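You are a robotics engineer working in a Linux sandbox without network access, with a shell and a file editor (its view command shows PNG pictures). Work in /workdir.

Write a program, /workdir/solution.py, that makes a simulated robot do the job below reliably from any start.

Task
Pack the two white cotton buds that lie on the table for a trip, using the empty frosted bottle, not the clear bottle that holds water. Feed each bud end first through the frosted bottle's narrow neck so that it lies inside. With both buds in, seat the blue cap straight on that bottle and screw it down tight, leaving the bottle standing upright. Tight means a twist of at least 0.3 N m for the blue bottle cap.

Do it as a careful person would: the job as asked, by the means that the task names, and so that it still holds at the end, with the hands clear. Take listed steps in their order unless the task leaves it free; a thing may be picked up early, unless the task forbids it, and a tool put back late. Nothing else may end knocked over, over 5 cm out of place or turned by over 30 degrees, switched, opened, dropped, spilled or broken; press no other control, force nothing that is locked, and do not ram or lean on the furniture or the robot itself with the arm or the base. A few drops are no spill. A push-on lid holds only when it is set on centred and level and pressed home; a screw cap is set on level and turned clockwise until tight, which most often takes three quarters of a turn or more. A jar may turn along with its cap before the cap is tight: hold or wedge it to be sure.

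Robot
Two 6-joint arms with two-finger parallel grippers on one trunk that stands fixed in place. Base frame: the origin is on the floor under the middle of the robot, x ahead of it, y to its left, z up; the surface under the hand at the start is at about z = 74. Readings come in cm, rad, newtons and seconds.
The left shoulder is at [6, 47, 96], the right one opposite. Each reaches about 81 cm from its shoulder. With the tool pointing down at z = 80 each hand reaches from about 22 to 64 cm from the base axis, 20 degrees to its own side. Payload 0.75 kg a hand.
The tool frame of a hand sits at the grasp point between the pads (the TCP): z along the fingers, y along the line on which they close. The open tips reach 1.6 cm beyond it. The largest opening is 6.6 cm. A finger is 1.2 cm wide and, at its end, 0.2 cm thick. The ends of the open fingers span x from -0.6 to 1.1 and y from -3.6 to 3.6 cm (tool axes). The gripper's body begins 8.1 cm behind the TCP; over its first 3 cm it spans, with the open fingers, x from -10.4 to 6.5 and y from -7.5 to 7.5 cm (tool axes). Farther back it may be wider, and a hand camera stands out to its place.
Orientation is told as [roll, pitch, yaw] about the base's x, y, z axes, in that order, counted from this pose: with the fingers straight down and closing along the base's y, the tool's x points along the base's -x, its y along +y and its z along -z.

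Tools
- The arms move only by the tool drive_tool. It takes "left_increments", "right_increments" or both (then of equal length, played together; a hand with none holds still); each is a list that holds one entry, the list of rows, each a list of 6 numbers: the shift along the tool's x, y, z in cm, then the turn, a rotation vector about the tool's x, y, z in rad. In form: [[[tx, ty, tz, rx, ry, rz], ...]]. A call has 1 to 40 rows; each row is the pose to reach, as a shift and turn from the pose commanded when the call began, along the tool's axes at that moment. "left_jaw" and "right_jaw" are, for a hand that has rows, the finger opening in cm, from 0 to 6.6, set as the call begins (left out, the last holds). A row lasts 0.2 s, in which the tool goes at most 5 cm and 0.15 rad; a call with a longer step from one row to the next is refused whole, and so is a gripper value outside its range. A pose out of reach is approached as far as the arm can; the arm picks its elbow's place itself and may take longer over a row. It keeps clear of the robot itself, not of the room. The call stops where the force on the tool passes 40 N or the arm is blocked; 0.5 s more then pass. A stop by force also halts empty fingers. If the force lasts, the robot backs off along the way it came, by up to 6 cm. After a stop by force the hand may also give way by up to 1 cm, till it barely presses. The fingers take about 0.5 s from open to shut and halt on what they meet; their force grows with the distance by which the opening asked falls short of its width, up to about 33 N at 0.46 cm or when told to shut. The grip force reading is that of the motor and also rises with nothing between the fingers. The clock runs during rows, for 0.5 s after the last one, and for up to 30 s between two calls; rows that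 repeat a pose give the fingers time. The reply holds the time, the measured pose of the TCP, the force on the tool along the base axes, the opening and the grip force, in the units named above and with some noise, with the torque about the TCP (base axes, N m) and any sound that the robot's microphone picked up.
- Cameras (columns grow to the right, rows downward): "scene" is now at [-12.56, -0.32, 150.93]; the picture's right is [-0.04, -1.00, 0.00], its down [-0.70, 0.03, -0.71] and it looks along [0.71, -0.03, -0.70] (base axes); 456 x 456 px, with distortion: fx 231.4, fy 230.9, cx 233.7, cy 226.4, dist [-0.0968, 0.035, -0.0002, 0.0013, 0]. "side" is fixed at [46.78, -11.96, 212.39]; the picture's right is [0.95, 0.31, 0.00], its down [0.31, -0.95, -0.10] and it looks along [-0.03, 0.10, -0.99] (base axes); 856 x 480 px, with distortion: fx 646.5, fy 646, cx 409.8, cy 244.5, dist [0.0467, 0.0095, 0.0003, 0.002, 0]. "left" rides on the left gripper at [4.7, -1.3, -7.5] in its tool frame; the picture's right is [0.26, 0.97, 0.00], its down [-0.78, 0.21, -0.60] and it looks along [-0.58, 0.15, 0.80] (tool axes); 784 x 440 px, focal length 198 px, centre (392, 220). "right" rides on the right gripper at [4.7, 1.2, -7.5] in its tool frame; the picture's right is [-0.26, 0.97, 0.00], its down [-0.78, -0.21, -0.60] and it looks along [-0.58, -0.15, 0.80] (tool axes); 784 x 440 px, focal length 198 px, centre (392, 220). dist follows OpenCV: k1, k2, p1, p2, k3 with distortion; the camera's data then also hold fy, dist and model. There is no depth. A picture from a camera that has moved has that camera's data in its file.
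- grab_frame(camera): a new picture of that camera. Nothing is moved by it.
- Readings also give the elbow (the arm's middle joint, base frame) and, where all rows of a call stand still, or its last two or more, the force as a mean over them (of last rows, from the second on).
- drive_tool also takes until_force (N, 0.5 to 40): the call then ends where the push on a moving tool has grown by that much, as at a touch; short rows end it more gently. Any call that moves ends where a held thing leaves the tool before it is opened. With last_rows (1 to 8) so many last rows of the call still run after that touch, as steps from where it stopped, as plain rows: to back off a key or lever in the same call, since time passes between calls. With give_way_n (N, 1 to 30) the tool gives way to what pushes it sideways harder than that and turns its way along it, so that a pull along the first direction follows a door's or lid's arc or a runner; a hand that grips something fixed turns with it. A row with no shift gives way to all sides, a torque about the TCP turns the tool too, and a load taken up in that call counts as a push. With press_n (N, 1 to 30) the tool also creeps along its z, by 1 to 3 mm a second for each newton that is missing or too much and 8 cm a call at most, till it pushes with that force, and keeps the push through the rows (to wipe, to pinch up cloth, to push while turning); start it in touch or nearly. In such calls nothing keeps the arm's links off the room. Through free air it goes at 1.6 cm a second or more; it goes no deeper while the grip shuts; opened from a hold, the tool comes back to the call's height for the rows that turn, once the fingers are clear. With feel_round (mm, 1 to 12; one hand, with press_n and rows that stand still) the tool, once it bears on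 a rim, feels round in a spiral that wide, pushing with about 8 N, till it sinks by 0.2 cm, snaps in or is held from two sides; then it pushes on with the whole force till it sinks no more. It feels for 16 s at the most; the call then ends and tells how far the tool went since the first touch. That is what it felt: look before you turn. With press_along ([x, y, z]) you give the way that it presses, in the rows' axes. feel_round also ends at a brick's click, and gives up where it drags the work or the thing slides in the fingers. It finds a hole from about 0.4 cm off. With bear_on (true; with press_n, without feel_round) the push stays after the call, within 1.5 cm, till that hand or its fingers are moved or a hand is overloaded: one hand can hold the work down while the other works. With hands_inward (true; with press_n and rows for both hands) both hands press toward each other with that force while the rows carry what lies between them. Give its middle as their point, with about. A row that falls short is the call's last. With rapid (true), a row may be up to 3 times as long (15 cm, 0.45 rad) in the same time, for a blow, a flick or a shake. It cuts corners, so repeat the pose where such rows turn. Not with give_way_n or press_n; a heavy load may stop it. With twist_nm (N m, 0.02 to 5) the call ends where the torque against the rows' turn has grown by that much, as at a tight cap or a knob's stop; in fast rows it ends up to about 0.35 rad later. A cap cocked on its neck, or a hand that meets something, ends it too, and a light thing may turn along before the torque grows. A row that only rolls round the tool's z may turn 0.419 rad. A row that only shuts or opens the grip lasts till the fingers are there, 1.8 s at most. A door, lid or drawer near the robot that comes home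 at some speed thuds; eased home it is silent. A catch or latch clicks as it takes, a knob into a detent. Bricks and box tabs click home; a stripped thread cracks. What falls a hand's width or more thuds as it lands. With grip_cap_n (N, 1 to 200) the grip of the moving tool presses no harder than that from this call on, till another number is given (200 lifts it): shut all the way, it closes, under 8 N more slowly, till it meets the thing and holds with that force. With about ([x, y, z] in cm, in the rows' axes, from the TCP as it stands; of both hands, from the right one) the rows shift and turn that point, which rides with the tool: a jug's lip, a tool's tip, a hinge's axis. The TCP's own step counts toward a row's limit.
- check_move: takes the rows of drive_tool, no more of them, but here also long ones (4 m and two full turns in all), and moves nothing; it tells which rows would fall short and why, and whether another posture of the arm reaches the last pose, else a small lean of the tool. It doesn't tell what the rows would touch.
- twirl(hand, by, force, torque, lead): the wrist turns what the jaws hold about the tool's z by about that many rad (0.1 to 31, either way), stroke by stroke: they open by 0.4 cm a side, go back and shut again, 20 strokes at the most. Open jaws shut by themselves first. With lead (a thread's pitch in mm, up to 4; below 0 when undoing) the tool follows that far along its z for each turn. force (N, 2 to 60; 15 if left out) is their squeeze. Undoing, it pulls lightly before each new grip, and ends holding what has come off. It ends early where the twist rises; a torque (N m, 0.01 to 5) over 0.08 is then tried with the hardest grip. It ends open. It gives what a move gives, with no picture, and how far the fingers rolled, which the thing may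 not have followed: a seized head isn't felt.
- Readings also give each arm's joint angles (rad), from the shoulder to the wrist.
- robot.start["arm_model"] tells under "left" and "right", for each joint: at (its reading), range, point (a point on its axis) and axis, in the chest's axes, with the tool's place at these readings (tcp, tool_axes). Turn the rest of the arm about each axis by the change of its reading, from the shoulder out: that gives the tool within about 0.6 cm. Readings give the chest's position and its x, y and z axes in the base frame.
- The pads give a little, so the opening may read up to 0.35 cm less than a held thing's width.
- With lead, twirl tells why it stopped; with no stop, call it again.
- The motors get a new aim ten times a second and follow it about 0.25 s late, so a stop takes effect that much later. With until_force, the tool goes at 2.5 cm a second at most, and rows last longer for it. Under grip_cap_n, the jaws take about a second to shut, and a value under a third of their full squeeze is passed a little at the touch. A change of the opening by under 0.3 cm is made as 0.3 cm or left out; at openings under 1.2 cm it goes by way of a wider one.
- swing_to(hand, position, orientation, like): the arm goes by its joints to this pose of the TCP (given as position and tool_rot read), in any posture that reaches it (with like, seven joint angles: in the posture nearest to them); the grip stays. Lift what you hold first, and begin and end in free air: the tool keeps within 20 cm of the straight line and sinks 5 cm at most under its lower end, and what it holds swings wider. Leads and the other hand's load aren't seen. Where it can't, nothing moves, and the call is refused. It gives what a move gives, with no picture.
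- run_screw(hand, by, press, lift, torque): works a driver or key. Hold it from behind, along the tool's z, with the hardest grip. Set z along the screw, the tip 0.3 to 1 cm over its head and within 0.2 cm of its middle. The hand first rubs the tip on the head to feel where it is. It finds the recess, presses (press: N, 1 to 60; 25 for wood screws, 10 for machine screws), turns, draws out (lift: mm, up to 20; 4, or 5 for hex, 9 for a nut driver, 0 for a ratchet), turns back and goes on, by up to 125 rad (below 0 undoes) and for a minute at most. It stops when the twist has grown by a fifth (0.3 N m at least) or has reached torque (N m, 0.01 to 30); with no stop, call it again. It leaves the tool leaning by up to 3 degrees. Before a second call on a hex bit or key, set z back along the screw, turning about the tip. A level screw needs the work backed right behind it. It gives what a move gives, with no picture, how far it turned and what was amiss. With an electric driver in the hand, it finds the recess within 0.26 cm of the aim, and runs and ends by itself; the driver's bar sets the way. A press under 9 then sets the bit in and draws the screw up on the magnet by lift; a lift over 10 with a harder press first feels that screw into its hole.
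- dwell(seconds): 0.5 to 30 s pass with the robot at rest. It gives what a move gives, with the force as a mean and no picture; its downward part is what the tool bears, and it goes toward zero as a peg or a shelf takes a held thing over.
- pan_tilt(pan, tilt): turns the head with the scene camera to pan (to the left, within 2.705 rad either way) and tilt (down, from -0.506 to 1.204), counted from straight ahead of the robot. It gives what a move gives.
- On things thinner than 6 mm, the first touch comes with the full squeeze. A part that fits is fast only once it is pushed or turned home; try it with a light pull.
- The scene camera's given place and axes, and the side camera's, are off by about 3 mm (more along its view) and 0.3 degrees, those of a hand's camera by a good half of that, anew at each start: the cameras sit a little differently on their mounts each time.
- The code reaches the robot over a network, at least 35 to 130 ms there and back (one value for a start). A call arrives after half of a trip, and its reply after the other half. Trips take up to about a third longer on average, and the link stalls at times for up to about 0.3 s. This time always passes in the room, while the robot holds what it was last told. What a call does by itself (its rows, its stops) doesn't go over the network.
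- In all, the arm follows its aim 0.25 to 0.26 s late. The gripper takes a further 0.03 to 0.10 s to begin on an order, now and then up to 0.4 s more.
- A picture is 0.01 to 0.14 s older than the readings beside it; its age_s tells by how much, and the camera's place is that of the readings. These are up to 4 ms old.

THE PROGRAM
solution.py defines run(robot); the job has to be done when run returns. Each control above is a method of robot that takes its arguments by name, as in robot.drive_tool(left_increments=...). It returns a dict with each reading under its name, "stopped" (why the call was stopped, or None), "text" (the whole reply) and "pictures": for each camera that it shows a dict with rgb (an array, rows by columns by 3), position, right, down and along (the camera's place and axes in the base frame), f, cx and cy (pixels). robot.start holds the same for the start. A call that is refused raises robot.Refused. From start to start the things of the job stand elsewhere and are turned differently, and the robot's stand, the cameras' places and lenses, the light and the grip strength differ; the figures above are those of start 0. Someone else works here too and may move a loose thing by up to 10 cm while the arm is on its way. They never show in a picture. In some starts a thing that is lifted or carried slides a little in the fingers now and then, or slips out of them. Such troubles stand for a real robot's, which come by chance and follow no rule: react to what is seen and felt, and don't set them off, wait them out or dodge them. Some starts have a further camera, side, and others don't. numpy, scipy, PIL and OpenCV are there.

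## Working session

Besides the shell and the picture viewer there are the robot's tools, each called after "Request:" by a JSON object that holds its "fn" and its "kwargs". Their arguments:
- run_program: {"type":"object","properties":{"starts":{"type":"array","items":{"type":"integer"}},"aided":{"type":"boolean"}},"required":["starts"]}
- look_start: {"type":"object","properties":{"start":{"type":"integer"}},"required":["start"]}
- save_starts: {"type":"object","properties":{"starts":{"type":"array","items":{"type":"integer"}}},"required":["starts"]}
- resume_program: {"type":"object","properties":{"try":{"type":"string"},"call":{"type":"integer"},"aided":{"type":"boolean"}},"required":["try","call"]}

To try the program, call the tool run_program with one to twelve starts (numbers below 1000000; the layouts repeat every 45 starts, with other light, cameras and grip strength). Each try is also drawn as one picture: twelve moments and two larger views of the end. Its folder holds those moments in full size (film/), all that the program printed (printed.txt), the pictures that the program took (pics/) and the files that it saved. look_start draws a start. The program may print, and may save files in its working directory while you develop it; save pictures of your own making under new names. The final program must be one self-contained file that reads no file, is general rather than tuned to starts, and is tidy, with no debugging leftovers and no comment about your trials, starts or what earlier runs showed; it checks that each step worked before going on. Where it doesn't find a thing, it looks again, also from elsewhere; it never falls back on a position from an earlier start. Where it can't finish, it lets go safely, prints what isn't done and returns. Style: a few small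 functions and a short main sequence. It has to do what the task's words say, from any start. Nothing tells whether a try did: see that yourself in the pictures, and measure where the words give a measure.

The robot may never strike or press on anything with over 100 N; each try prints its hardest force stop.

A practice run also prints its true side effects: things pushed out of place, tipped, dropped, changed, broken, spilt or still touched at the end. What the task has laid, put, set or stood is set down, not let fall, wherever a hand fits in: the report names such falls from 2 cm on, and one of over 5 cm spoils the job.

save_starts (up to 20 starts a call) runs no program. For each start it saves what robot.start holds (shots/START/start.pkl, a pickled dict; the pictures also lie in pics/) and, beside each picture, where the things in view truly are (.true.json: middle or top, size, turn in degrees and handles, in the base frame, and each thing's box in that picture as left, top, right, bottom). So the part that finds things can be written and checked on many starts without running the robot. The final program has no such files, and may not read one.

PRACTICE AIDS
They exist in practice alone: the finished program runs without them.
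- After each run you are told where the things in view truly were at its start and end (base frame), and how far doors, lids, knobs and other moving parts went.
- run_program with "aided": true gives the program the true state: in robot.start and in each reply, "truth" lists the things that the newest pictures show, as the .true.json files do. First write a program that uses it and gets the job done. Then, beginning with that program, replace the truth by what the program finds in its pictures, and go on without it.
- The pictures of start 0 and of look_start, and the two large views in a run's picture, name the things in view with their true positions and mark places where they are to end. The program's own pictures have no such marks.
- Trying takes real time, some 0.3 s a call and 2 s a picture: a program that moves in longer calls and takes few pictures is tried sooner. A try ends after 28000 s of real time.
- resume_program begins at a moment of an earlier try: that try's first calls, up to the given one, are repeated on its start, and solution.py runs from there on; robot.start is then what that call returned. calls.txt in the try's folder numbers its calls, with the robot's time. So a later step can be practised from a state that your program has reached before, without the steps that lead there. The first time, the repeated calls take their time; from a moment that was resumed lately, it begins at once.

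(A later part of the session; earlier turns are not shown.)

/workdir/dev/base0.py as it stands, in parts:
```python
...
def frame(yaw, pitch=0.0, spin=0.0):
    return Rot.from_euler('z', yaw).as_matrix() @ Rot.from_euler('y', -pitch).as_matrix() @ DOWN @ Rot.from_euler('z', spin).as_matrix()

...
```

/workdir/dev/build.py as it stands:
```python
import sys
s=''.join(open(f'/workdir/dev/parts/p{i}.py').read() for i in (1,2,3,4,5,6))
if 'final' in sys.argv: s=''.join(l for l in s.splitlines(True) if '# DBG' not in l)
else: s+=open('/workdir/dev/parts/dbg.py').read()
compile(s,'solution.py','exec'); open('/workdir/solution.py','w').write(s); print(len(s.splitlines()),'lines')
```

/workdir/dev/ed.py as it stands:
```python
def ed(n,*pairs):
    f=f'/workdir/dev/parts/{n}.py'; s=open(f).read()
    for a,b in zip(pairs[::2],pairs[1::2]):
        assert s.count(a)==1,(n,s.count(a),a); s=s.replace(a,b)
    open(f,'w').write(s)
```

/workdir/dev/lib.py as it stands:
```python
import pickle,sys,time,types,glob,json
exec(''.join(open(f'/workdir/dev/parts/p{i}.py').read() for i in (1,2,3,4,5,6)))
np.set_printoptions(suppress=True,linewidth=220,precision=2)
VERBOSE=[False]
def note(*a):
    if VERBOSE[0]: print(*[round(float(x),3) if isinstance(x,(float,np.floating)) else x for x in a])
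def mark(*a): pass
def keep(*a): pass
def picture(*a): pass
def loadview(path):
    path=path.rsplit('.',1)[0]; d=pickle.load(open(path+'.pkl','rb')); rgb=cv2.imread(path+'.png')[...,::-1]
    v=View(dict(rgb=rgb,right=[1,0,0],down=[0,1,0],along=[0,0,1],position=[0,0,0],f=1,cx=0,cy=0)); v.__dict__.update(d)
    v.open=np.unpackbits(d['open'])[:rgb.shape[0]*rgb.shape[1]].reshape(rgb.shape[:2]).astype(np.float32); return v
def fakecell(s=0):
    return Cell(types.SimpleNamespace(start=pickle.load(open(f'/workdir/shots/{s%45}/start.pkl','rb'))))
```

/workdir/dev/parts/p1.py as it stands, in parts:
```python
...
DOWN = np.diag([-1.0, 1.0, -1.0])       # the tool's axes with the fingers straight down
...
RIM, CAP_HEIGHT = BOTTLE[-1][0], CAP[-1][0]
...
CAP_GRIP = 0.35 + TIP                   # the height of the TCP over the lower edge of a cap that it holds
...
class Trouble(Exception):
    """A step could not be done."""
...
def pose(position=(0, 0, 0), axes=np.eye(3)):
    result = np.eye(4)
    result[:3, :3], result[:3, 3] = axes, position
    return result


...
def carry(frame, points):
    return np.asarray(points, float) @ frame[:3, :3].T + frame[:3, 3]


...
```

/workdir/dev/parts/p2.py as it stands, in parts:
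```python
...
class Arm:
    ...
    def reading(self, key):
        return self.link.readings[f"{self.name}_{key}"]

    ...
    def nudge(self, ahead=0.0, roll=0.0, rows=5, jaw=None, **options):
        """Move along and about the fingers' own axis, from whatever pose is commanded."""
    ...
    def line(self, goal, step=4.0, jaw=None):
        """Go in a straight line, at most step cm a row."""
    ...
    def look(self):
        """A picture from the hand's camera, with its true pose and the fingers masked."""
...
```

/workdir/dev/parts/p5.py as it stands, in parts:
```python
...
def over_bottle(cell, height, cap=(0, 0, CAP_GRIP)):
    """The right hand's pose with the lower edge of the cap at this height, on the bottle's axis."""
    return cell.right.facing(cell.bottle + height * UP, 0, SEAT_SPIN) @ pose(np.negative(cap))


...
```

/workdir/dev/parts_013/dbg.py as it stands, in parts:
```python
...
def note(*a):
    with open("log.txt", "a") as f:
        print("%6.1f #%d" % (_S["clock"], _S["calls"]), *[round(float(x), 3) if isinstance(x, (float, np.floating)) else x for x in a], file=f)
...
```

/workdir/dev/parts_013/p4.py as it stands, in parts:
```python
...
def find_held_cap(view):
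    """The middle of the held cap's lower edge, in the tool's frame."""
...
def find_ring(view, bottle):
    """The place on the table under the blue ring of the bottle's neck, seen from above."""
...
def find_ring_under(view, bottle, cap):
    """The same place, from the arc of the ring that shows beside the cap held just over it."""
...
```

```bash
cd /workdir/dev; cat > /tmp/e.py <<'EOF'
from ed import ed
ed('p4', '''def find_held_cap(view):
    """The middle of the held cap's lower edge, in the tool's frame."""
    usual = view.tool @ pose([0, 0, CAP_GRIP], DOWN)
''', '''def find_held_cap(view, depth):
    """The middle of the held cap's lower edge, which lies depth beyond the TCP, in the tool's frame."""
    usual = view.tool @ pose([0, 0, depth], DOWN)
''')
EOF
PYTHONPATH=. python /tmp/e.py; cat > t_seat.py <<'EOF'
from lib import *
import re
R=[]
for r in sorted(sum((glob.glob('/workdir/runs/'+a) for a in sys.argv[1:]),[])):
    L=open(r+'/log.txt').read().split('\n'); tag=None; first=None
    for i,l in enumerate(L):
        if ' view ' in l: tag=l.split(' view ')[1].split()[0]
        if ' ring [' in l: first=tag; n=0; ring=np.array([float(x) for x in re.findall(r'\[([^]]*)\]',l)[1].split()])
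        if 'ring under' in l:
            n+=1
            if n<2: continue
            v0,v=loadview(f'{r}/v/{first}.png'),loadview(f'{r}/v/{tag}.png')
            T={t['name']:np.array(t['centre']) for t in v.truth}; c,b=T['blue bottle cap'],T['frosted bottle']
            depth=v.tool[2,3]-(c[2]-.8); true=(c-b)@v.tool[:3,:3]; out=[]
            for d in (CAP_GRIP,depth):
                v=loadview(f'{r}/v/{tag}.png')
                try: cap=find_held_cap(v0,d)
                except Trouble: out+=[np.nan]*2; continue
                g=ring
                for _ in range(2): g=find_ring_under(v,g,cap)
                out+=list(((carry(v.tool,cap)-g)*[1,1,0]@v.tool[:3,:3]-true)[:2])
            R.append(out); print(r.split('/')[-1],tag,'dz %.2f'%(depth-CAP_GRIP),'true miss',true[:2],'err old/new',np.array(out))
R=np.array(R); print('mean',np.nanmean(R,0),'sd',np.nanstd(R,0))
EOF
OMP_NUM_THREADS=1 timeout 550 python t_seat.py '012_*' '015_*'
```

```text
012_start45 073_right dz 0.29 true miss [-0.06 -0.09] err old/new [ 0.12  0.1  -0.03  0.08]
012_start47 059_right dz -0.09 true miss [0.06 0.1 ] err old/new [ 0.01 -0.14  0.06 -0.14]
012_start49 068_right dz 0.32 true miss [-0.29  0.02] err old/new [ 0.3  -0.06  0.12 -0.09]
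012_start65 052_right dz -0.12 true miss [-0.3   0.23] err old/new [ 0.18 -0.18  0.25 -0.16]
012_start66 066_right dz -0.07 true miss [0.05 0.1 ] err old/new [-0.01 -0.13  0.04 -0.11]
012_start70 066_right dz -0.04 true miss [ 0.01 -0.07] err old/new [0.01 0.01 0.04 0.01]
012_start72 052_right dz -0.06 true miss [-0.09  0.05] err old/new [ 0.05 -0.04  0.08 -0.03]
012_start85 052_right dz 0.08 true miss [-0.04  0.12] err old/new [ 0.08 -0.09  0.03 -0.1 ]
012_start88 065_right dz -0.00 true miss [-0.11 -0.13] err old/new [-0.01 -0.06 -0.01 -0.06]
015_start108 052_right dz 0.12 true miss [-0.05  0.05] err old/new [ 0.08 -0.    0.02 -0.02]
015_start110 056_right dz 0.02 true miss [-0.11 -0.07] err old/new [0.1  0.01 0.09 0.  ]
015_start111 061_right dz -0.10 true miss [0.05 0.08] err old/new [ 0.02 -0.08  0.07 -0.07]
015_start115 060_right dz 0.05 true miss [-0.05  0.11] err old/new [ 0.05 -0.08  0.02 -0.09]
015_start117 052_right dz -0.18 true miss [0.06 0.06] err old/new [-0.05 -0.01  0.04  0.01]
015_start132 052_right dz -0.06 true miss [-0.08  0.15] err old/new [ 0.05 -0.08  0.09 -0.07]
015_start133 046_right dz 0.02 true miss [ 0.02 -0.01] err old/new [-0.05 -0.01 -0.07 -0.01]
015_start151 055_right dz -0.12 true miss [0.09 0.13] err old/new [-0.03 -0.16  0.03 -0.15]
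015_start90 057_right dz 0.42 true miss [-0.5  -0.11] err old/new [0.44 0.02 0.2  0.01]
015_start90 061_right dz 0.45 true miss [-0.35 -0.07] err old/new [ 0.37  0.01  0.13 -0.04]
015_start90 065_right dz 0.66 true miss [-0.22 -0.02] err old/new [ 0.34 -0.07 -0.   -0.09]
015_start90 078_right dz 0.64 true miss [-0.6  -0.19] err old/new [ 0.41  0.03  0.06 -0.02]
015_start90 082_right dz 0.62 true miss [-0.34 -0.04] err old/new [0.49 0.08 0.17 0.01]
015_start90 086_right dz 0.64 true miss [-0.3  -0.19] err old/new [ 0.3   0.08 -0.04  0.03]
015_start90 105_right dz 0.09 true miss [-0.33  0.28] err old/new [ 0.24 -0.15  0.19 -0.16]
015_start91 063_right dz 0.12 true miss [-0.11  0.01] err old/new [ 0.12  0.01  0.05 -0.  ]
015_start92 063_right dz -0.03 true miss [-0.    0.09] err old/new [ 0.05 -0.13  0.07 -0.13]
015_start97 052_right dz 0.07 true miss [-0.21  0.03] err old/new [ 0.16 -0.08  0.13 -0.09]
mean [ 0.14 -0.04  0.07 -0.06] sd [0.16 0.08 0.07 0.06]
```

```bash
cd /workdir/dev; cat > /tmp/e.py <<'EOF'
from ed import ed
ed('p5', '''def lower_cap(arm, rim):
''', '''def feel_cap(cell):
    """Rest the cap on the rim, well off centre, and lift it; gives how far it hangs beyond the TCP."""
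    arm = cell.right
    arm.line(over_bottle(cell, RIM + 1.4) @ pose([0, 1.0, 0]), 1.0)
    arm.nudge(rows=14, press_n=3)
    depth = arm.height - RIM
    note("felt", depth - CAP_GRIP, arm.reading("wrist_force"))  # DBG
    arm.look()  # DBG
    arm.nudge(ahead=-6.5, rows=8)
    if not -0.6 < depth - CAP_GRIP < 1.1:
        raise Trouble("the cap does not hang in the fingers as it should")
    return depth


def lower_cap(arm, rim):
''',
'''        cell.bottle, cap = find_ring(view, cell.bottle), find_held_cap(view)
''', '''        cell.bottle = find_ring(view, cell.bottle)
        cap = find_held_cap(view, feel_cap(cell))
''',
"arm.nudge(ahead=-4, rows=8)\n    raise", "arm.nudge(ahead=-6.5, rows=8)\n    raise")
EOF
PYTHONPATH=. python /tmp/e.py; python build.py; grep -n "" ../runs/015_start90/calls.txt | sed -n '226,234p' | cut -c1-100
```

```text
1438 lines
226:226 390.9 s drive_tool
227:227 390.9 s grab_frame
228:228 393.8 s drive_tool
229:229 395.5 s drive_tool
230:230 398.5 s drive_tool
231:231 399.6 s dwell
232:232 399.6 s grab_frame
233:233 402.1 s drive_tool
234:234 404.1 s drive_tool
```

Request:
{"fn": "run_program", "kwargs": {"starts": [90,93,95,99,101,103,104,107,112,113,116,118], "aided": true}}

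```text
start 90: the program ran to its end; ended at 1350 s after 736 calls; force stops 0; side effects: none; picture: runs/016_start90/film.png
truly, at the start (base frame, cm): cotton bud middle [48.7, -3.8, 74.2], turned 92.0 degrees; frosted bottle middle [62.5, -16.5, 82.1], turned -78.0 degrees; cotton bud middle [53.5, 16.1, 74.2], turned 40.0 degrees; blue bottle cap middle [50.8, -18.0, 74.8], turned -180.0 degrees
truly, at the end (base frame, cm): cotton bud middle [62.6, -16.6, 77.1], turned 130.0 degrees; frosted bottle middle [62.6, -16.6, 82.1], turned -80.0 degrees; cotton bud middle [62.2, -16.9, 77.2], turned 132.0 degrees; battery middle [50.5, -56.0, 74.5], turned 90.0 degrees; battery middle [53.0, -56.0, 74.5], turned -100.0 degrees; used battery box middle [48.0, -65.5, 76.2], turned -180.0 degrees
truly, parts that move: wipe pack lid turns from 0 (shut) to 150 (open) degrees: -0 at the start, -0 to -0 on the way, -0 at the end
the cap did not go onto the neck
the right hand did not get to its place
the cap did not go onto the neck
Both buds are in the bottle and the cap is tight.

start 93: the program ran to its end; ended at 725 s after 393 calls; force stops 0; side effects: none; picture: runs/016_start93/film.png
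truly, at the start (base frame, cm): cotton bud middle [45.0, -4.3, 74.2], turned 40.0 degrees; frosted bottle middle [55.9, -2.8, 82.1], turned 80.0 degrees; cotton bud middle [31.8, 18.3, 74.2], turned 93.0 degrees; blue bottle cap middle [40.0, -14.3, 74.8], turned -180.0 degrees
truly, at the end (base frame, cm): 
truly, parts that move: wipe pack lid turns from 0 (shut) to 150 (open) degrees: -0 at the start, -0 to -0 on the way, -0 at the end
the bottle is not seen where it stood
the bottle is not seen where it stood
a cotton bud was not found
the bottle is not seen where it stood
the bottle is not seen where it stood
a cotton bud was not found
the bottle is not seen where it stood
Not done: packing the second bud, checking that no bud is left out, screwing the cap on

start 95: the program ran to its end; ended at 920 s after 498 calls; force stops 0; side effects: none; picture: runs/016_start95/film.png
truly, at the start (base frame, cm): cotton bud middle [49.2, 19.2, 74.2], turned 78.0 degrees; frosted bottle middle [52.8, 1.4, 82.1], turned -171.0 degrees; cotton bud middle [48.8, 28.3, 74.2], turned 142.0 degrees; blue bottle cap middle [35.0, -3.4, 74.8], turned 180.0 degrees
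truly, at the end (base frame, cm): cotton bud middle [53.0, 2.1, 77.8], turned -86.0 degrees; frosted bottle middle [52.6, 1.2, 82.1], turned 175.0 degrees; cotton bud middle [51.2, 0.5, 78.0], turned 27.0 degrees; battery middle [50.5, -51.0, 74.5], turned 90.0 degrees; used battery box middle [48.0, -60.5, 76.2], turned 180.0 degrees; battery middle [53.0, -51.0, 74.5], turned -100.0 degrees
truly, parts that move: wipe pack lid turns from 0 (shut) to 150 (open) degrees: -0 at the start, -0 to -0 on the way, -0 at the end
the cap did not go onto the neck
Both buds are in the bottle and the cap is tight.

start 99: the program ran to its end; ended at 436 s after 262 calls; force stops 0; side effects: none; picture: runs/016_start99/film.png
truly, at the start (base frame, cm): cotton bud middle [47.4, 25.3, 74.2], turned 83.0 degrees; frosted bottle middle [52.2, 0.8, 82.1], turned 15.0 degrees; cotton bud middle [51.0, 36.4, 74.2], turned 76.0 degrees; blue bottle cap middle [35.0, -0.6, 74.8], turned -180.0 degrees
truly, at the end (base frame, cm): cotton bud middle [46.1, -10.7, 78.0], turned -77.0 degrees; frosted bottle middle [46.2, -12.1, 82.1], turned 10.0 degrees; cotton bud middle [47.2, -11.1, 77.8], turned -82.0 degrees; used battery box middle [48.0, -55.5, 76.2], turned -180.0 degrees; battery middle [50.5, -46.0, 74.5], turned 90.0 degrees; battery middle [53.0, -46.0, 74.5], turned -100.0 degrees; blue bottle cap middle [46.2, -12.1, 89.9], turned 43.0 degrees; wipe pack lid middle [64.5, 46.5, 79.0], turned to -0.0 degrees (shut 0.0, open 150.0)
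truly, parts that move: wipe pack lid turns from 0 (shut) to 150 (open) degrees: -0 at the start, -0 to -0 on the way, -0 at the end
Both buds are in the bottle and the cap is tight.

start 101: the program ran to its end; ended at 424 s after 256 calls; force stops 0; side effects: none; picture: runs/016_start101/film.png
truly, at the start (base frame, cm): cotton bud middle [44.3, 19.3, 74.2], turned -165.0 degrees; frosted bottle middle [48.6, 2.0, 82.1], turned 14.0 degrees; cotton bud middle [48.8, 34.1, 74.2], turned -100.0 degrees; blue bottle cap middle [35.0, -5.7, 74.8], turned 180.0 degrees
truly, at the end (base frame, cm): cotton bud middle [47.5, -13.7, 77.8], turned 154.0 degrees; frosted bottle middle [47.1, -12.6, 82.1], turned 17.0 degrees; cotton bud middle [46.7, -12.7, 77.2], turned -94.0 degrees; used battery box middle [48.0, -60.5, 76.2], turned 180.0 degrees; battery middle [50.5, -51.0, 74.5], turned 90.0 degrees; battery middle [53.0, -51.0, 74.5], turned -100.0 degrees; blue bottle cap middle [47.1, -12.6, 89.9], turned 19.0 degrees
truly, parts that move: wipe pack lid turns from 0 (shut) to 150 (open) degrees: -0 at the start, -0 to -0 on the way, -0 at the end
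Both buds are in the bottle and the cap is tight.

start 103: the program ran to its end; ended at 712 s after 446 calls; force stops 0; side effects: none; picture: runs/016_start103/film.png
truly, at the start (base frame, cm): cotton bud middle [39.4, 7.9, 74.2], turned 148.0 degrees; frosted bottle middle [50.5, -4.8, 82.1], turned -130.0 degrees; cotton bud middle [31.8, 29.5, 74.2], turned -37.0 degrees; blue bottle cap middle [40.0, -9.0, 74.8], turned 180.0 degrees
truly, at the end (base frame, cm): cotton bud middle [49.5, -4.9, 77.8], turned 18.0 degrees; frosted bottle middle [50.3, -4.6, 82.1], turned -131.0 degrees; cotton bud middle [49.7, -3.6, 77.9], turned 97.0 degrees; battery middle [55.5, -56.0, 74.5], turned 90.0 degrees; used battery box middle [53.0, -65.5, 76.2], turned 180.0 degrees
truly, parts that move: wipe pack lid turns from 0 (shut) to 150 (open) degrees: -0 at the start, -0 to -0 on the way, -0 at the end
the fingers did not shut on the bud
no hand gets at the thing to pick
no hand gets at the thing to pick
no hand gets at the thing to pick
no hand gets at the thing to pick
no hand gets at the thing to pick
no hand gets at the thing to pick
no hand gets at the thing to pick
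Not done: screwing the cap on

start 104: the program ran to its end; ended at 403 s after 246 calls; force stops 0; side effects: none; picture: runs/016_start104/film.png
truly, at the start (base frame, cm): cotton bud middle [33.1, 13.0, 74.2], turned -23.0 degrees; frosted bottle middle [33.2, 1.0, 82.1], turned 139.0 degrees; cotton bud middle [33.3, 19.4, 74.2], turned -147.0 degrees; blue bottle cap middle [24.3, -13.0, 74.8], turned 180.0 degrees; white bottle cap middle [49.3, 2.0, 74.8], turned 180.0 degrees
truly, at the end (base frame, cm): cotton bud middle [34.8, -2.5, 77.2], turned -43.0 degrees; frosted bottle middle [34.5, -2.8, 82.1], turned 140.0 degrees; cotton bud middle [34.5, -2.8, 77.1], turned 137.0 degrees; used battery box middle [53.0, -60.5, 76.2], turned 180.0 degrees; battery middle [55.5, -51.0, 74.5], turned 90.0 degrees; battery middle [58.0, -51.0, 74.5], turned -100.0 degrees
truly, parts that move: wipe pack lid turns from 0 (shut) to 150 (open) degrees: -0 at the start, -0 to -0 on the way, -0 at the end
Both buds are in the bottle and the cap is tight.

start 107: the program ran to its end; ended at 470 s after 279 calls; force stops 0; side effects: none; picture: runs/016_start107/film.png
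truly, at the start (base frame, cm): cotton bud middle [28.1, -13.1, 74.2], turned -142.0 degrees; frosted bottle middle [44.6, -16.7, 82.1], turned -24.0 degrees; cotton bud middle [30.7, 5.1, 74.2], turned 99.0 degrees; blue bottle cap middle [35.0, -25.1, 74.8], turned 180.0 degrees
truly, at the end (base frame, cm): cotton bud middle [43.6, -9.5, 77.1], turned 22.0 degrees; frosted bottle middle [43.6, -9.5, 82.1], turned -8.0 degrees; cotton bud middle [45.2, -9.5, 78.0], turned -140.0 degrees; battery middle [50.5, -56.0, 74.5], turned 90.0 degrees; battery middle [53.0, -56.0, 74.5], turned -100.0 degrees; used battery box middle [48.0, -65.5, 76.2], turned 180.0 degrees; blue bottle cap middle [43.6, -9.5, 89.9], turned 82.0 degrees
truly, parts that move: wipe pack lid turns from 0 (shut) to 150 (open) degrees: -0 at the start, -0 to -0 on the way, -0 at the end
the fingers did not shut on the bud
Both buds are in the bottle and the cap is tight.

start 112: the program ran to its end; ended at 480 s after 275 calls; force stops 0; side effects: none; picture: runs/016_start112/film.png
truly, at the start (base frame, cm): cotton bud middle [48.1, 13.2, 74.2], turned -156.0 degrees; frosted bottle middle [56.2, -6.3, 82.1], turned 115.0 degrees; cotton bud middle [44.4, 20.3, 74.2], turned 130.0 degrees; blue bottle cap middle [46.8, -13.0, 74.8], turned 180.0 degrees
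truly, at the end (base frame, cm): cotton bud middle [55.8, -6.6, 77.1], turned -73.0 degrees; frosted bottle middle [55.8, -6.6, 82.1], turned 138.0 degrees; cotton bud middle [55.6, -7.1, 77.2], turned 155.0 degrees; used battery box middle [48.0, -60.5, 76.2], turned 180.0 degrees; battery middle [50.5, -51.0, 74.5], turned 90.0 degrees; battery middle [53.0, -51.0, 74.5], turned -100.0 degrees
truly, parts that move: wipe pack lid turns from 0 (shut) to 150 (open) degrees: -0 at the start, -0 to -0 on the way, -0 at the end
Both buds are in the bottle and the cap is tight.

start 113: the program ran to its end; ended at 467 s after 274 calls; force stops 0; side effects: none; picture: runs/016_start113/film.png
truly, at the start (base frame, cm): cotton bud middle [33.0, -0.7, 74.2], turned 170.0 degrees; frosted bottle middle [50.8, -10.2, 82.1], turned 130.0 degrees; cotton bud middle [34.6, 22.2, 74.2], turned -114.0 degrees; blue bottle cap middle [35.0, -20.3, 74.8], turned 180.0 degrees
truly, at the end (base frame, cm): cotton bud middle [46.6, -12.6, 77.2], turned 129.0 degrees; frosted bottle middle [46.7, -12.5, 82.1], turned 153.0 degrees; cotton bud middle [47.7, -13.3, 77.9], turned -11.0 degrees; battery middle [50.5, -51.0, 74.5], turned 90.0 degrees; used battery box middle [48.0, -60.5, 76.2], turned 180.0 degrees; battery middle [53.0, -51.0, 74.5], turned -100.0 degrees; blue bottle cap middle [46.7, -12.5, 89.9], turned 22.0 degrees
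truly, parts that move: wipe pack lid turns from 0 (shut) to 150 (open) degrees: -0 at the start, -0 to -0 on the way, -0 at the end
the fingers did not shut on the bud
Both buds are in the bottle and the cap is tight.

start 116: the program ran to its end; ended at 485 s after 280 calls; force stops 0; side effects: none; picture: runs/016_start116/film.png
truly, at the start (base frame, cm): cotton bud middle [31.4, 24.1, 74.2], turned -159.0 degrees; frosted bottle middle [35.0, 10.2, 82.1], turned -22.0 degrees; cotton bud middle [41.6, 28.4, 74.2], turned 144.0 degrees; blue bottle cap middle [35.0, 2.2, 74.8], turned 180.0 degrees
truly, at the end (base frame, cm): cotton bud middle [33.6, 10.8, 77.9], turned -24.0 degrees; frosted bottle middle [34.7, 10.3, 82.1], turned 5.0 degrees; cotton bud middle [34.0, 10.3, 77.7], turned -10.0 degrees; battery middle [50.5, -51.0, 74.5], turned 90.0 degrees; used battery box middle [48.0, -60.5, 76.2], turned 180.0 degrees; battery middle [53.0, -51.0, 74.5], turned -100.0 degrees; blue bottle cap middle [34.7, 10.3, 89.9], turned 71.0 degrees
truly, parts that move: wipe pack lid turns from 0 (shut) to 150 (open) degrees: -0 at the start, -0 to -0 on the way, -0 at the end
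Both buds are in the bottle and the cap is tight.

start 118: the program ran to its end; ended at 1910 s after 1031 calls; force stops 0; side effects: none; picture: runs/016_start118/film.png
truly, at the start (base frame, cm): cotton bud middle [44.3, -6.0, 74.2], turned 89.0 degrees; frosted bottle middle [37.2, -10.9, 82.1], turned -138.0 degrees; cotton bud middle [27.0, 1.2, 74.2], turned -170.0 degrees; blue bottle cap middle [35.0, -30.4, 74.8], turned 180.0 degrees; battery middle [50.5, -51.0, 74.5], turned 90.0 degrees; battery middle [53.0, -51.0, 74.5], turned -100.0 degrees
truly, at the end (base frame, cm): cotton bud middle [37.3, -13.5, 77.1], turned 17.0 degrees; frosted bottle middle [37.3, -13.5, 82.1], turned -163.0 degrees; cotton bud middle [37.1, -14.6, 77.8], turned 75.0 degrees; blue bottle cap middle [34.7, -30.6, 74.8], turned -175.0 degrees; battery middle [50.5, -51.0, 74.5], turned 90.0 degrees; used battery box middle [48.0, -60.5, 76.2], turned 180.0 degrees; battery middle [53.0, -51.0, 74.5], turned -100.0 degrees
truly, parts that move: wipe pack lid turns from 0 (shut) to 150 (open) degrees: -0 at the start, -0 to -0 on the way, -0 at the end
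the fingers did not shut on the bud
the cap did not go onto the neck
the cap did not go onto the neck
the right hand did not get to its place
the right hand did not get to its place
the right hand did not get to its place
the cap did not go onto the neck
the cap did not go onto the neck
Not done: screwing the cap on
```

```bash
cd /workdir/dev; for s in 90 95 99 101 104 107 112 113 116 118; do echo "$s: $(grep -E ' felt | pressed ' ../runs/016_start$s/log.txt | awk '{ if ($3=="felt") printf " f%s", $4; else { gsub(/[\[\]]/," "); printf "/p%s", $6 } }')"; done | cut -c1-330; ./lc 016_start118 'view.*right|held cap|ring|down|pressed|TROUBLE|cap grip|felt' 130 | head -52
```

```text
90:  f0.238/p0. f0.26/p0.23 f0.463/p0.2 f0.082/p0.08 f0.085 f0.07/p0.11 f0.074/p0.09 f0.074/p0.1 f0.118/p0.02 f0.083/p-1.
95:  f-0.288/p0.07 f-0.303/p0.06 f-0.302/p0.05 f-0.041/p0.06 f-0.003/p-0.12 f-0.058/p-1.03
99:  f-0.07/p-0.99
101:  f-0.045/p-0.95
104:  f-0.073/p-0.81
107:  f0.001/p-1.01
112:  f-0.079/p-0.97
113:  f-0.082/p-0.99
116:  f-0.064/p-0.99
118:  f-0.183/p0.11 f-0.157/p0.05 f-0.124/p-0.01 f-0.131/p0.1 f-0.16/p0.1 f-0.182/p0.11 f-0.135 f-0.181 f-0.174/p0.09 f-0.172 f-0.139/p0.11 f-0.155/p0.1 f-0.145/p0.06 f-0.104/p0.1 f-0.086/p0.05 f-0.084/p0.05
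 267.4 #165 view 041_right cap [35.0, -30.4, 74.8] y180.0 bottle [37.2, -10.9, 82.1] y-138.0
 277.0 #172 view 044_right cap [35.0, -30.4, 74.8] y180.0 bottle [37.2, -10.9, 82.1] y-138.0
 281.8 #176 view 045_right cap [35.0, -30.4, 74.8] y180.0 bottle [37.2, -10.9, 82.1] y-138.0
 290.8 #181 cap grip 3.39 32.9 [0.07 0.2 0.05]
 333.5 #201 view 049_right cap [32.5, -8.8, 95.3] y-40.0 bottle [36.9, -11.1, 82.2] t1 y-139.0
 333.5 #201 ring [ 36.71 -11.22 74. ] 0.075 [ 36.67 -11.25 74. ] 0.769
 339.4 #203 felt -0.183 [1.9, 2.7, 7.5]
 340.4 #205 view 050_right cap [36.9, -12.0, 91.1] t1 y-40.0 bottle [37.0, -11.1, 82.2] t1 y-138.0
 342.9 #206 held cap [-0. 0.04 -0. ] 0.564
 357.1 #216 view 051_right cap [36.9, -11.1, 92.1] y-40.0 bottle [36.9, -11.2, 82.2] t1 y-139.0
 357.1 #216 ring under [ 0.05 -0.06 0. ] 0.387
 368.1 #225 view 052_right cap [36.9, -11.2, 91.9] y-40.0 bottle [36.9, -11.2, 82.2] t1 y-139.0
 368.1 #225 ring under [0.01 0.01 0. ] 0.372
 371.3 #226 down 0.15 [0.23 0.15 0.44] [5.6, 5.6, 4.3]
 375.5 #227 down 0.3 [0.17 0.11 0.82] [5.7, 7.4, -1.0]
 379.6 #228 down 0.45 [0.2 0.04 0.74] [15.7, 17.2, 0.7]
 383.8 #229 down 0.6 [0.27 0.2 0.82] [14.3, 15.1, 1.5]
 391.6 #231 pressed [0.16 0.82 0.11] [6.5, 10.5, 11.8]
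 392.7 #233 view 053_right cap [37.0, -10.4, 91.2] t3 y-6.0 bottle [37.1, -11.2, 82.1] y-138.0
 398.4 #237 view 054_right cap [32.3, -9.5, 96.4] t1 y-39.0 bottle [37.0, -11.2, 82.2] y-138.0
 398.4 #237 ring [ 36.89 -11.29 74. ] 0.099 [ 36.88 -11.28 74. ] 1.0
 405.3 #240 felt -0.157 [-0.6, 1.1, 5.7]
 406.4 #242 view 055_right cap [37.1, -12.1, 91.1] t1 y-39.0 bottle [37.1, -11.2, 82.1] y-138.0
 408.7 #243 held cap [0.07 0.02 0. ] 0.562
 415.7 #248 view 056_right cap [37.0, -11.2, 91.6] t1 y-39.0 bottle [37.0, -11.2, 82.2] y-138.0
 415.7 #248 ring under [-0.06 -0.02 0. ] 0.366
 426.8 #257 view 057_right cap [36.9, -11.3, 92.2] t1 y-39.0 bottle [37.0, -11.2, 82.2] y-138.0
 426.8 #257 ring under [-0.01 -0.04 0. ] 0.426
 430.3 #258 down 0.15 [0.03 0.05 0.38] [6.2, 7.6, 4.4]
 434.5 #259 down 0.3 [0.13 0.02 0.8 ] [8.2, 9.3, 0.0]
 438.7 #260 down 0.45 [0.21 0.05 0.82] [14.2, 15.4, -0.8]
 442.9 #261 down 0.6 [0.16 0.1 0.78] [14.5, 15.8, 0.3]
 450.7 #263 pressed [0.16 0.77 0.05] [4.8, 8.2, 10.2]
 451.7 #265 view 058_right cap [37.1, -10.5, 91.1] t2 y-5.0 bottle [37.0, -11.2, 82.1] y-138.0
 457.7 #269 view 059_right cap [32.6, -9.4, 96.5] t1 y-39.0 bottle [37.0, -11.2, 82.2] y-138.0
 457.7 #269 ring [ 36.81 -11.42 74. ] 0.099 [ 36.8 -11.36 74. ] 1.0
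 464.6 #272 felt -0.124 [1.2, 2.0, 7.2]
 465.6 #274 view 060_right cap [37.0, -12.1, 91.1] t2 y-39.0 bottle [37.0, -11.2, 82.1] y-138.0
 467.9 #275 held cap [ 0.1 0.03 -0. ] 0.553
 482.1 #285 view 061_right cap [37.0, -11.3, 91.9] t2 y-39.0 bottle [37.0, -11.3, 82.2] y-138.0
 482.1 #285 ring under [0. 0.04 0. ] 0.351
 493.1 #294 view 062_right cap [37.1, -11.2, 91.9] t2 y-39.0 bottle [37.0, -11.3, 82.2] y-138.0
 493.1 #294 ring under [ 0. -0.01 0. ] 0.33
 496.3 #295 down 0.15 [0.19 0.18 0.39] [6.4, 7.6, 5.0]
 500.4 #296 down 0.3 [0.23 0.15 0.73] [9.5, 10.3, 0.5]
 504.6 #297 down 0.45 [0.22 0.17 0.76] [9.2, 9.7, -2.7]
 508.8 #298 down 0.6 [0.27 0.16 0.77] [14.3, 16.0, 1.0]
 516.6 #300 pressed [ 0.28 0.82 -0.01] [5.3, 10.0, 11.6]
 517.7 #302 view 063_right cap [37.2, -10.5, 91.1] t1 y-4.0 bottle [37.0, -11.2, 82.1] y-138.0
 520.0 #303 TROUBLE the cap did not go onto the neck 
 562.9 #321 view 065_right cap [34.8, -30.5, 74.8] y-178.0 bottle [37.0, -11.2, 82.1] y-138.0
 572.5 #328 view 068_right cap [34.8, -30.5, 74.8] y-178.0 bottle [37.0, -11.2, 82.1] y-138.0
```

```bash
cd /workdir/dev; ./lg 016_start93 'view|bottle\?|TROUBLE|STEP|place|hover|pinched|miss' 190 | head -48
```

```text
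 50.6 #42 STEP pack_bud
 50.6 #43 view 014_scene bud [45.0, -4.3] bud [31.8, 18.3] bottle [55.9, -2.8, 82.1] y80.0
 50.6 #43 bottle? [55.4 -2.6 74. ] 0.779 [55.05 -2.37 74. ] 0.913 0.661
 50.6 #44 view 015_scene bud [45.0, -4.3] bud [31.8, 18.3] bottle [55.9, -2.8, 82.1] y80.0
 50.6 #45 view 016_scene bud [45.0, -4.3] bud [31.8, 18.3] bottle [55.9, -2.8, 82.1] y80.0
 50.6 #46 view 017_scene bud [45.0, -4.3] bud [31.8, 18.3] bottle [55.9, -2.8, 82.1] y80.0
 65.8 #49 view 018_right cap [40.0, -14.3, 74.8] y-180.0 bud [45.0, -4.3] bud [31.8, 18.3] bottle [55.9, -2.8, 82.1] y80.0
 65.8 #49 bottle? [55.25 -2.77 74. ] 0.932 [55.27 -2.46 74. ] 0.808 0.602
 65.8 #49 place right [ 47. -12.5 74. ] 3.244 4.61 4.61
 75.8 #54 view 019_scene cap [40.0, -14.3, 74.8] y-180.0 bud [45.0, -4.3] bud [31.8, 18.3] bottle [55.9, -2.8, 82.1] y80.0
 81.5 #58 view 020_scene cap [40.0, -14.3, 74.8] y-180.0 bud [45.0, -4.3] bud [31.8, 18.3] bottle [55.9, -2.8, 82.1] y80.0
 104.3 #68 view 021_scene bud [45.0, -4.3] bud [31.8, 18.3] bottle [47.5, -13.0, 82.1] y78.0
 104.3 #68 bottle? [ 46.6 -12.3 74. ] 0.995 [ 46.81 -12.48 74. ] 1.0 0.704
 113.7 #72 view 022_left cap [40.0, -14.3, 74.8] y-180.0 bud [45.0, -4.3] bud [31.8, 18.3] bottle [47.5, -13.0, 82.1] y78.0
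 113.7 #72 hover left 0.173 0.033 [31.35 16.6 75.6 ] [ 0. 0. -1.] [ 0.87 0.56 1.88 0. 0.72 -0.56]
 117.4 #75 view 023_left cap [40.0, -14.3, 74.8] y-180.0 bud [45.0, -4.3] bud [31.8, 18.3] bottle [47.5, -13.0, 82.1] y78.0
 131.3 #83 pinched [ 0.05 -0.1 0.03] 0.44 7.5
 134.5 #86 view 024_left cap [40.0, -14.3, 74.8] y-180.0 bud [45.0, -4.3] bud [31.7, 18.4, 77.5] t1 bottle [47.5, -13.0, 82.1] y78.0
 148.6 #92 view 025_right cap [40.0, -14.3, 74.8] y-180.0 bud [45.0, -4.3] bud [44.0, -8.3, 96.7] t98 bottle [47.5, -13.0, 82.1] y78.0
 148.6 #92 bottle? [ 46.41 -12.88 74. ] 0.961 [ 46.93 -12.71 74. ] 0.921 0.62
 155.4 #97 view 026_right cap [40.0, -14.3, 74.8] y-180.0 bud [45.0, -4.3] bud [47.7, -13.5, 96.5] t98 bottle [47.5, -13.0, 82.1] y78.0
 155.4 #97 bottle? [ 46.53 -13.11 74. ] 0.97 [ 46.94 -12.7 74. ] 0.924 0.624
 155.4 #97 miss [ 0.67 -1.04 18.86] [ 0.11 -0.16 -0.98]
 164.1 #104 view 027_right cap [40.0, -14.3, 74.8] y-180.0 bud [45.0, -4.3] bud [47.4, -13.1, 96.7] t89 bottle [47.5, -13.0, 82.1] y78.0
 164.1 #104 bottle? [ 46.54 -13.1 74. ] 0.975 [ 46.92 -12.7 74. ] 0.923 0.621
 164.1 #104 miss [ 0.05 -0.04 18.91] [-0. 0. -1.]
 169.0 #107 view 028_right cap [40.0, -14.3, 74.8] y-180.0 bud [45.0, -4.3] bud [47.5, -13.0, 89.8] t89 bottle [47.5, -13.0, 82.1] y78.0
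 169.0 #107 bottle? [ 46.52 -13.1 74. ] 0.972 [ 46.91 -12.7 74. ] 0.826 0.62
 172.2 #110 view 029_right cap [40.0, -14.3, 74.8] y-180.0 bud [45.0, -4.3] bud [46.6, -13.9, 77.9] t75 bottle [47.5, -13.0, 82.1] y78.0
 182.9 #114 STEP pack_bud
 182.9 #115 view 030_scene bud [45.0, -4.3] bud [46.6, -13.9, 77.9] t75 bottle [47.5, -13.0, 82.1] y78.0
 182.9 #115 bottle? [ 47. -12.8 74. ] 0.999 [ 46.81 -12.47 74. ] 1.0 0.705
 182.9 #116 view 031_scene bud [45.0, -4.3] bud [46.6, -13.9, 77.9] t75 bottle [47.5, -13.0, 82.1] y78.0
 198.2 #121 view 032_right cap [40.0, -14.3, 74.8] y-180.0 bud [45.0, -4.3] bud [46.6, -13.9, 77.9] t75 bottle [47.5, -13.0, 82.1] y78.0
 198.2 #121 hover right 0.68 0.008 [42.48 -5.19 75.34] [ 0.48 0.05 -0.88] [ 1.01 0.8 1.48 -0.71 0.58 -1.7 ]
 210.0 #130 view 033_right cap [40.0, -14.3, 74.8] y-180.0 bud [45.0, -4.3] bud [46.6, -13.9, 77.9] t75 bottle [47.5, -13.0, 82.1] y78.0
 234.9 #142 view 034_right cap [40.0, -14.3, 74.8] y-180.0 bud [45.4, -5.0] bud [46.6, -13.9, 77.9] t75 bottle [47.5, -13.0, 82.1] y78.0
 234.9 #142 hover right 0.774 0.594 [42.44 -4.5 75.25] [ 0.54 -0.16 -0.83] [ 1.08 0.93 1.27 -0.78 0.89 -1.29]
 244.8 #147 view 035_right cap [40.0, -14.3, 74.8] y-180.0 bud [45.4, -5.0] bud [46.6, -13.9, 77.9] t75 bottle [47.5, -13.0, 82.1] y78.0
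 244.8 #147 hover right 0.03 0.001 [42.66 -4.86 75.45] [ 0.34 0.04 -0.94] [ 0.97 0.83 1.37 -0.43 0.68 -1.99]
 254.2 #154 view 036_right cap [40.0, -14.3, 74.8] y-180.0 bud [45.4, -5.0] bud [46.6, -13.9, 77.9] t75 bottle [47.5, -13.0, 82.1] y78.0
 266.7 #161 pinched [0.13 0.12 0.03] 0.4 11.8
 270.1 #164 view 037_right cap [40.0, -14.3, 74.8] y-180.0 bud [45.1, -5.0, 77.4] t35 bud [46.6, -13.9, 77.9] t75 bottle [47.5, -13.0, 82.1] y78.0
 288.1 #170 view 038_left cap [40.0, -14.3, 74.8] y-180.0 bud [42.8, -16.7, 96.9] t89 bud [46.6, -13.9, 77.9] t75 bottle [47.5, -13.0, 82.1] y78.0
 288.1 #170 bottle? [ 46.41 -11.67 74. ] 0.7 [ 46.93 -12.5 74. ] 0.683 0.443
 288.1 #170 TROUBLE the bottle is not seen where it stood 
 288.1 #170 STEP let_go
 313.7 #179 STEP pack_bud
```

```bash
cd /workdir/dev; ./lc 016_start103 'view|cap\?|TROUBLE|STEP|place|hover' 190 | head -36
```

```text
 295.4 #184 STEP close_bottle
 295.4 #185 view 045_scene bottle [47.9, -13.4, 82.1] y-134.0
 300.6 #188 view 046_right cap [40.0, -9.0, 74.8] y180.0 bottle [47.9, -13.4, 82.1] y-134.0
 302.5 #190 view 047_scene bottle [47.9, -13.4, 82.1] y-134.0
 302.5 #190 cap? [39.8 -9.2 74. ] 1.0 [39.84 -9.16 74. ] 1.0 0.068
 302.5 #191 view 048_scene bottle [47.9, -13.4, 82.1] y-134.0
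 302.5 #191 cap? [39.8 -9.2 74. ] 1.0 [39.85 -9.16 74. ] 1.0 0.072
 302.5 #192 view 049_scene bottle [47.9, -13.4, 82.1] y-134.0
 307.8 #195 view 050_right cap [40.0, -9.0, 74.8] y180.0 bottle [47.9, -13.4, 82.1] y-134.0
 307.8 #195 place right [ 39. -18.5 74. ] 12.333 7.0 4.48
 317.6 #200 view 051_scene cap [40.0, -9.0, 74.8] y180.0 bottle [47.9, -13.4, 82.1] y-134.0
 323.1 #204 view 052_scene cap [40.0, -9.0, 74.8] y180.0 bottle [47.9, -13.4, 82.1] y-134.0
 345.2 #214 view 053_scene bottle [39.3, -18.3, 82.1] y-132.0
 345.2 #215 view 054_scene bottle [39.3, -18.3, 82.1] y-132.0
 345.2 #215 TROUBLE no hand gets at the thing to pick 
 345.2 #215 STEP let_go
 349.2 #217 STEP close_bottle
 349.2 #218 view 055_scene bottle [39.3, -18.3, 82.1] y-132.0
 353.6 #221 view 056_right cap [40.0, -9.0, 74.8] y180.0 bottle [39.3, -18.3, 82.1] y-132.0
 355.6 #223 view 057_scene bottle [39.3, -18.3, 82.1] y-132.0
 355.6 #223 cap? [39.8 -9.2 74. ] 1.0 [39.86 -9.16 74. ] 1.0 0.066
 355.6 #224 view 058_scene bottle [39.3, -18.3, 82.1] y-132.0
 355.6 #224 cap? [39.8 -9.2 74. ] 1.0 [39.86 -9.17 74. ] 1.0 0.067
 355.6 #225 view 059_scene bottle [39.3, -18.3, 82.1] y-132.0
 360.6 #228 view 060_right cap [40.0, -9.0, 74.8] y180.0 bottle [39.3, -18.3, 82.1] y-132.0
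 360.6 #228 place right [ 39. -18.5 74. ] 11.839 4.472 4.472
 370.4 #233 view 061_scene cap [40.0, -9.0, 74.8] y180.0 bottle [39.3, -18.3, 82.1] y-132.0
 377.3 #238 view 062_scene cap [40.0, -9.0, 74.8] y180.0 bottle [39.3, -18.3, 82.1] y-132.0
 398.0 #248 view 063_scene bottle [39.4, -18.6, 82.1] y-133.0
 398.0 #249 view 064_scene bottle [39.4, -18.6, 82.1] y-133.0
 398.0 #249 TROUBLE no hand gets at the thing to pick 
 398.0 #249 STEP let_go
 401.4 #251 STEP close_bottle
 401.4 #252 view 065_scene bottle [39.4, -18.6, 82.1] y-133.0
 405.8 #255 view 066_right cap [40.0, -9.0, 74.8] y180.0 bottle [39.4, -18.6, 82.1] y-133.0
 407.7 #257 view 067_scene bottle [39.4, -18.6, 82.1] y-133.0
```

```bash
cd /workdir/dev; python sheet.py 016_start93 +38; ./lg 016_start93 'bottle\?|TROUBLE|bud\?' 120 | sed -n '/288.1/,$p' | head -40; ./lc 016_start118 'line|>>|felt|swing' 150 | sed -n '/339.4/,/371/p' | head; sed -n '202,212p' ../runs/016_start118/calls.txt | tr '\n' ';'
```

```text
 288.1 #170 bottle? [ 46.41 -11.67 74. ] 0.7 [ 46.93 -12.5 74. ] 0.683 0.443
 288.1 #170 TROUBLE the bottle is not seen where it stood 
 313.7 #180 bottle? [ 47. -12.8 74. ] 1.0 [ 46.83 -12.47 74. ] 1.0 0.702
 313.7 #181 bud? [45.25 -4.25 74.23] [0.99 0.11 0. ] 0.28 8.05
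 328.9 #186 bud? [45.2 -4.29 74.23] [0.99 0.12 0. ] 0.711 7.55
 328.9 #186 bud? [ 39.91 -20.65 74.23] [0.12 0.99 0. ] 0.256 4.15
 369.7 #207 bottle? [ 45.23 -10.47 74. ] 0.728 [ 46.9 -12.48 74. ] 0.666 0.483
 369.7 #207 TROUBLE the bottle is not seen where it stood 
 396.9 #218 bottle? [ 47. -12.8 74. ] 0.998 [ 46.82 -12.47 74. ] 1.0 0.702
 396.9 #219 bud? [43.8 -4.04 74.23] [1. 0.09 0. ] 0.335 5.25
 400.4 #222 bud? [45.04 -3.75 74.23] [0.99 0.12 0. ] 0.575 7.55
 403.5 #225 bud? [45.01 -3.86 74.23] [0.99 0.13 0. ] 0.398 7.65
 407.1 #228 bud? [45.05 -3.82 74.23] [0.99 0.13 0. ] 0.478 7.65
 423.9 #241 bud? [45.04 -3.82 74.23] [0.99 0.13 0. ] 0.664 7.75
 431.8 #245 TROUBLE a cotton bud was not found 
 435.3 #248 bottle? [ 47. -12.8 74. ] 0.999 [ 46.82 -12.48 74. ] 1.0 0.703
 435.3 #249 bud? [45.17 -3.87 74.23] [0.99 0.12 0. ] 0.335 7.8
 451.1 #254 bud? [45.14 -3.84 74.23] [0.99 0.13 0. ] 0.711 7.5
 451.1 #254 bud? [ 40.2 -20.42 74.23] [0.14 0.99 0. ] 0.172 4.45
 490.3 #274 bottle? [ 46.42 -11.68 74. ] 0.745 [ 46.93 -12.49 74. ] 0.661 0.471
 490.3 #274 TROUBLE the bottle is not seen where it stood 
 517.8 #285 bottle? [ 47. -12.8 74. ] 0.999 [ 46.83 -12.48 74. ] 1.0 0.703
 517.8 #286 bud? [45.44 -3.79 74.23] [0.99 0.11 0. ] 0.346 7.65
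 533.4 #291 bud? [45.51 -3.77 74.23] [0.99 0.13 0. ] 0.695 7.55
 533.4 #291 bud? [ 40.2 -20.46 74.23] [0.14 0.99 0. ] 0.165 4.45
 579.9 #316 bottle? [ 46.43 -11.68 74. ] 0.716 [ 46.94 -12.5 74. ] 0.656 0.491
 579.9 #316 TROUBLE the bottle is not seen where it stood 
 605.6 #326 bottle? [ 47. -12.8 74. ] 0.999 [ 46.83 -12.48 74. ] 1.0 0.703
 605.6 #327 bud? [45.57 -3.34 74.23] [0.99 0.13 0. ] 0.408 8.0
 608.8 #330 bud? [45.48 -3.24 74.23] [0.99 0.12 0. ] 0.607 7.55
 611.9 #333 bud? [45.45 -3.33 74.23] [0.99 0.12 0. ] 0.454 7.55
 615.4 #336 bud? [45.5 -3.3 74.23] [0.99 0.12 0. ] 0.471 7.65
 632.0 #349 bud? [45.45 -3.32 74.23] [0.99 0.13 0. ] 0.734 7.65
 639.9 #353 TROUBLE a cotton bud was not found 
 643.3 #356 bottle? [ 47. -12.8 74. ] 0.998 [ 46.81 -12.47 74. ] 1.0 0.702
 643.3 #357 bud? [45.55 -3.34 74.23] [0.99 0.13 0. ] 0.402 8.0
 658.7 #362 bud? [45.57 -3.35 74.23] [0.99 0.12 0. ] 0.695 7.55
 658.7 #362 bud? [ 41.33 -16.82 74.23] [0.15 0.99 0. ] 0.201 10.0
 699.8 #383 bottle? [ 46.41 -11.67 74. ] 0.727 [ 46.97 -12.53 74. ] 0.676 0.494
 699.8 #383 TROUBLE the bottle is not seen where it stood 
 339.4 #203 felt -0.183 [1.9, 2.7, 7.5]
 344.9 #207 line right [ 36.67 -11.21 93.57] err [0.22 0.15 1.42] 0.024 q [ 0.88 0.39 1.41 0. 1.25 -2.19]
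 347.7 #208 line right [ 36.67 -11.21 92.67] err [0.14 0.2 1.43] 0.032 q [ 0.88 0.39 1.44 0.01 1.22 -2.19]
 358.8 #217 line right [ 36.72 -11.27 92.67] err [0.17 0.18 0.39] 0.009 q [ 0.87 0.41 1.43 0. 1.22 -2.19]
 371.3 #226 line right [ 36.74 -11.26 91.57] err [0.23 0.15 0.94] 0.02 q [ 0.87 0.41 1.45 0.01 1.19 -2.19]
202 336.0 s drive_tool;203 339.4 s drive_tool;204 340.4 s dwell;205 340.7 s grab_frame;206 342.9 s drive_tool;207 344.9 s drive_tool;208 347.7 s drive_tool;209 349.1 s drive_tool;210 350.5 s drive_tool;211 351.9 s drive_tool;212 353.2 s drive_tool;
```

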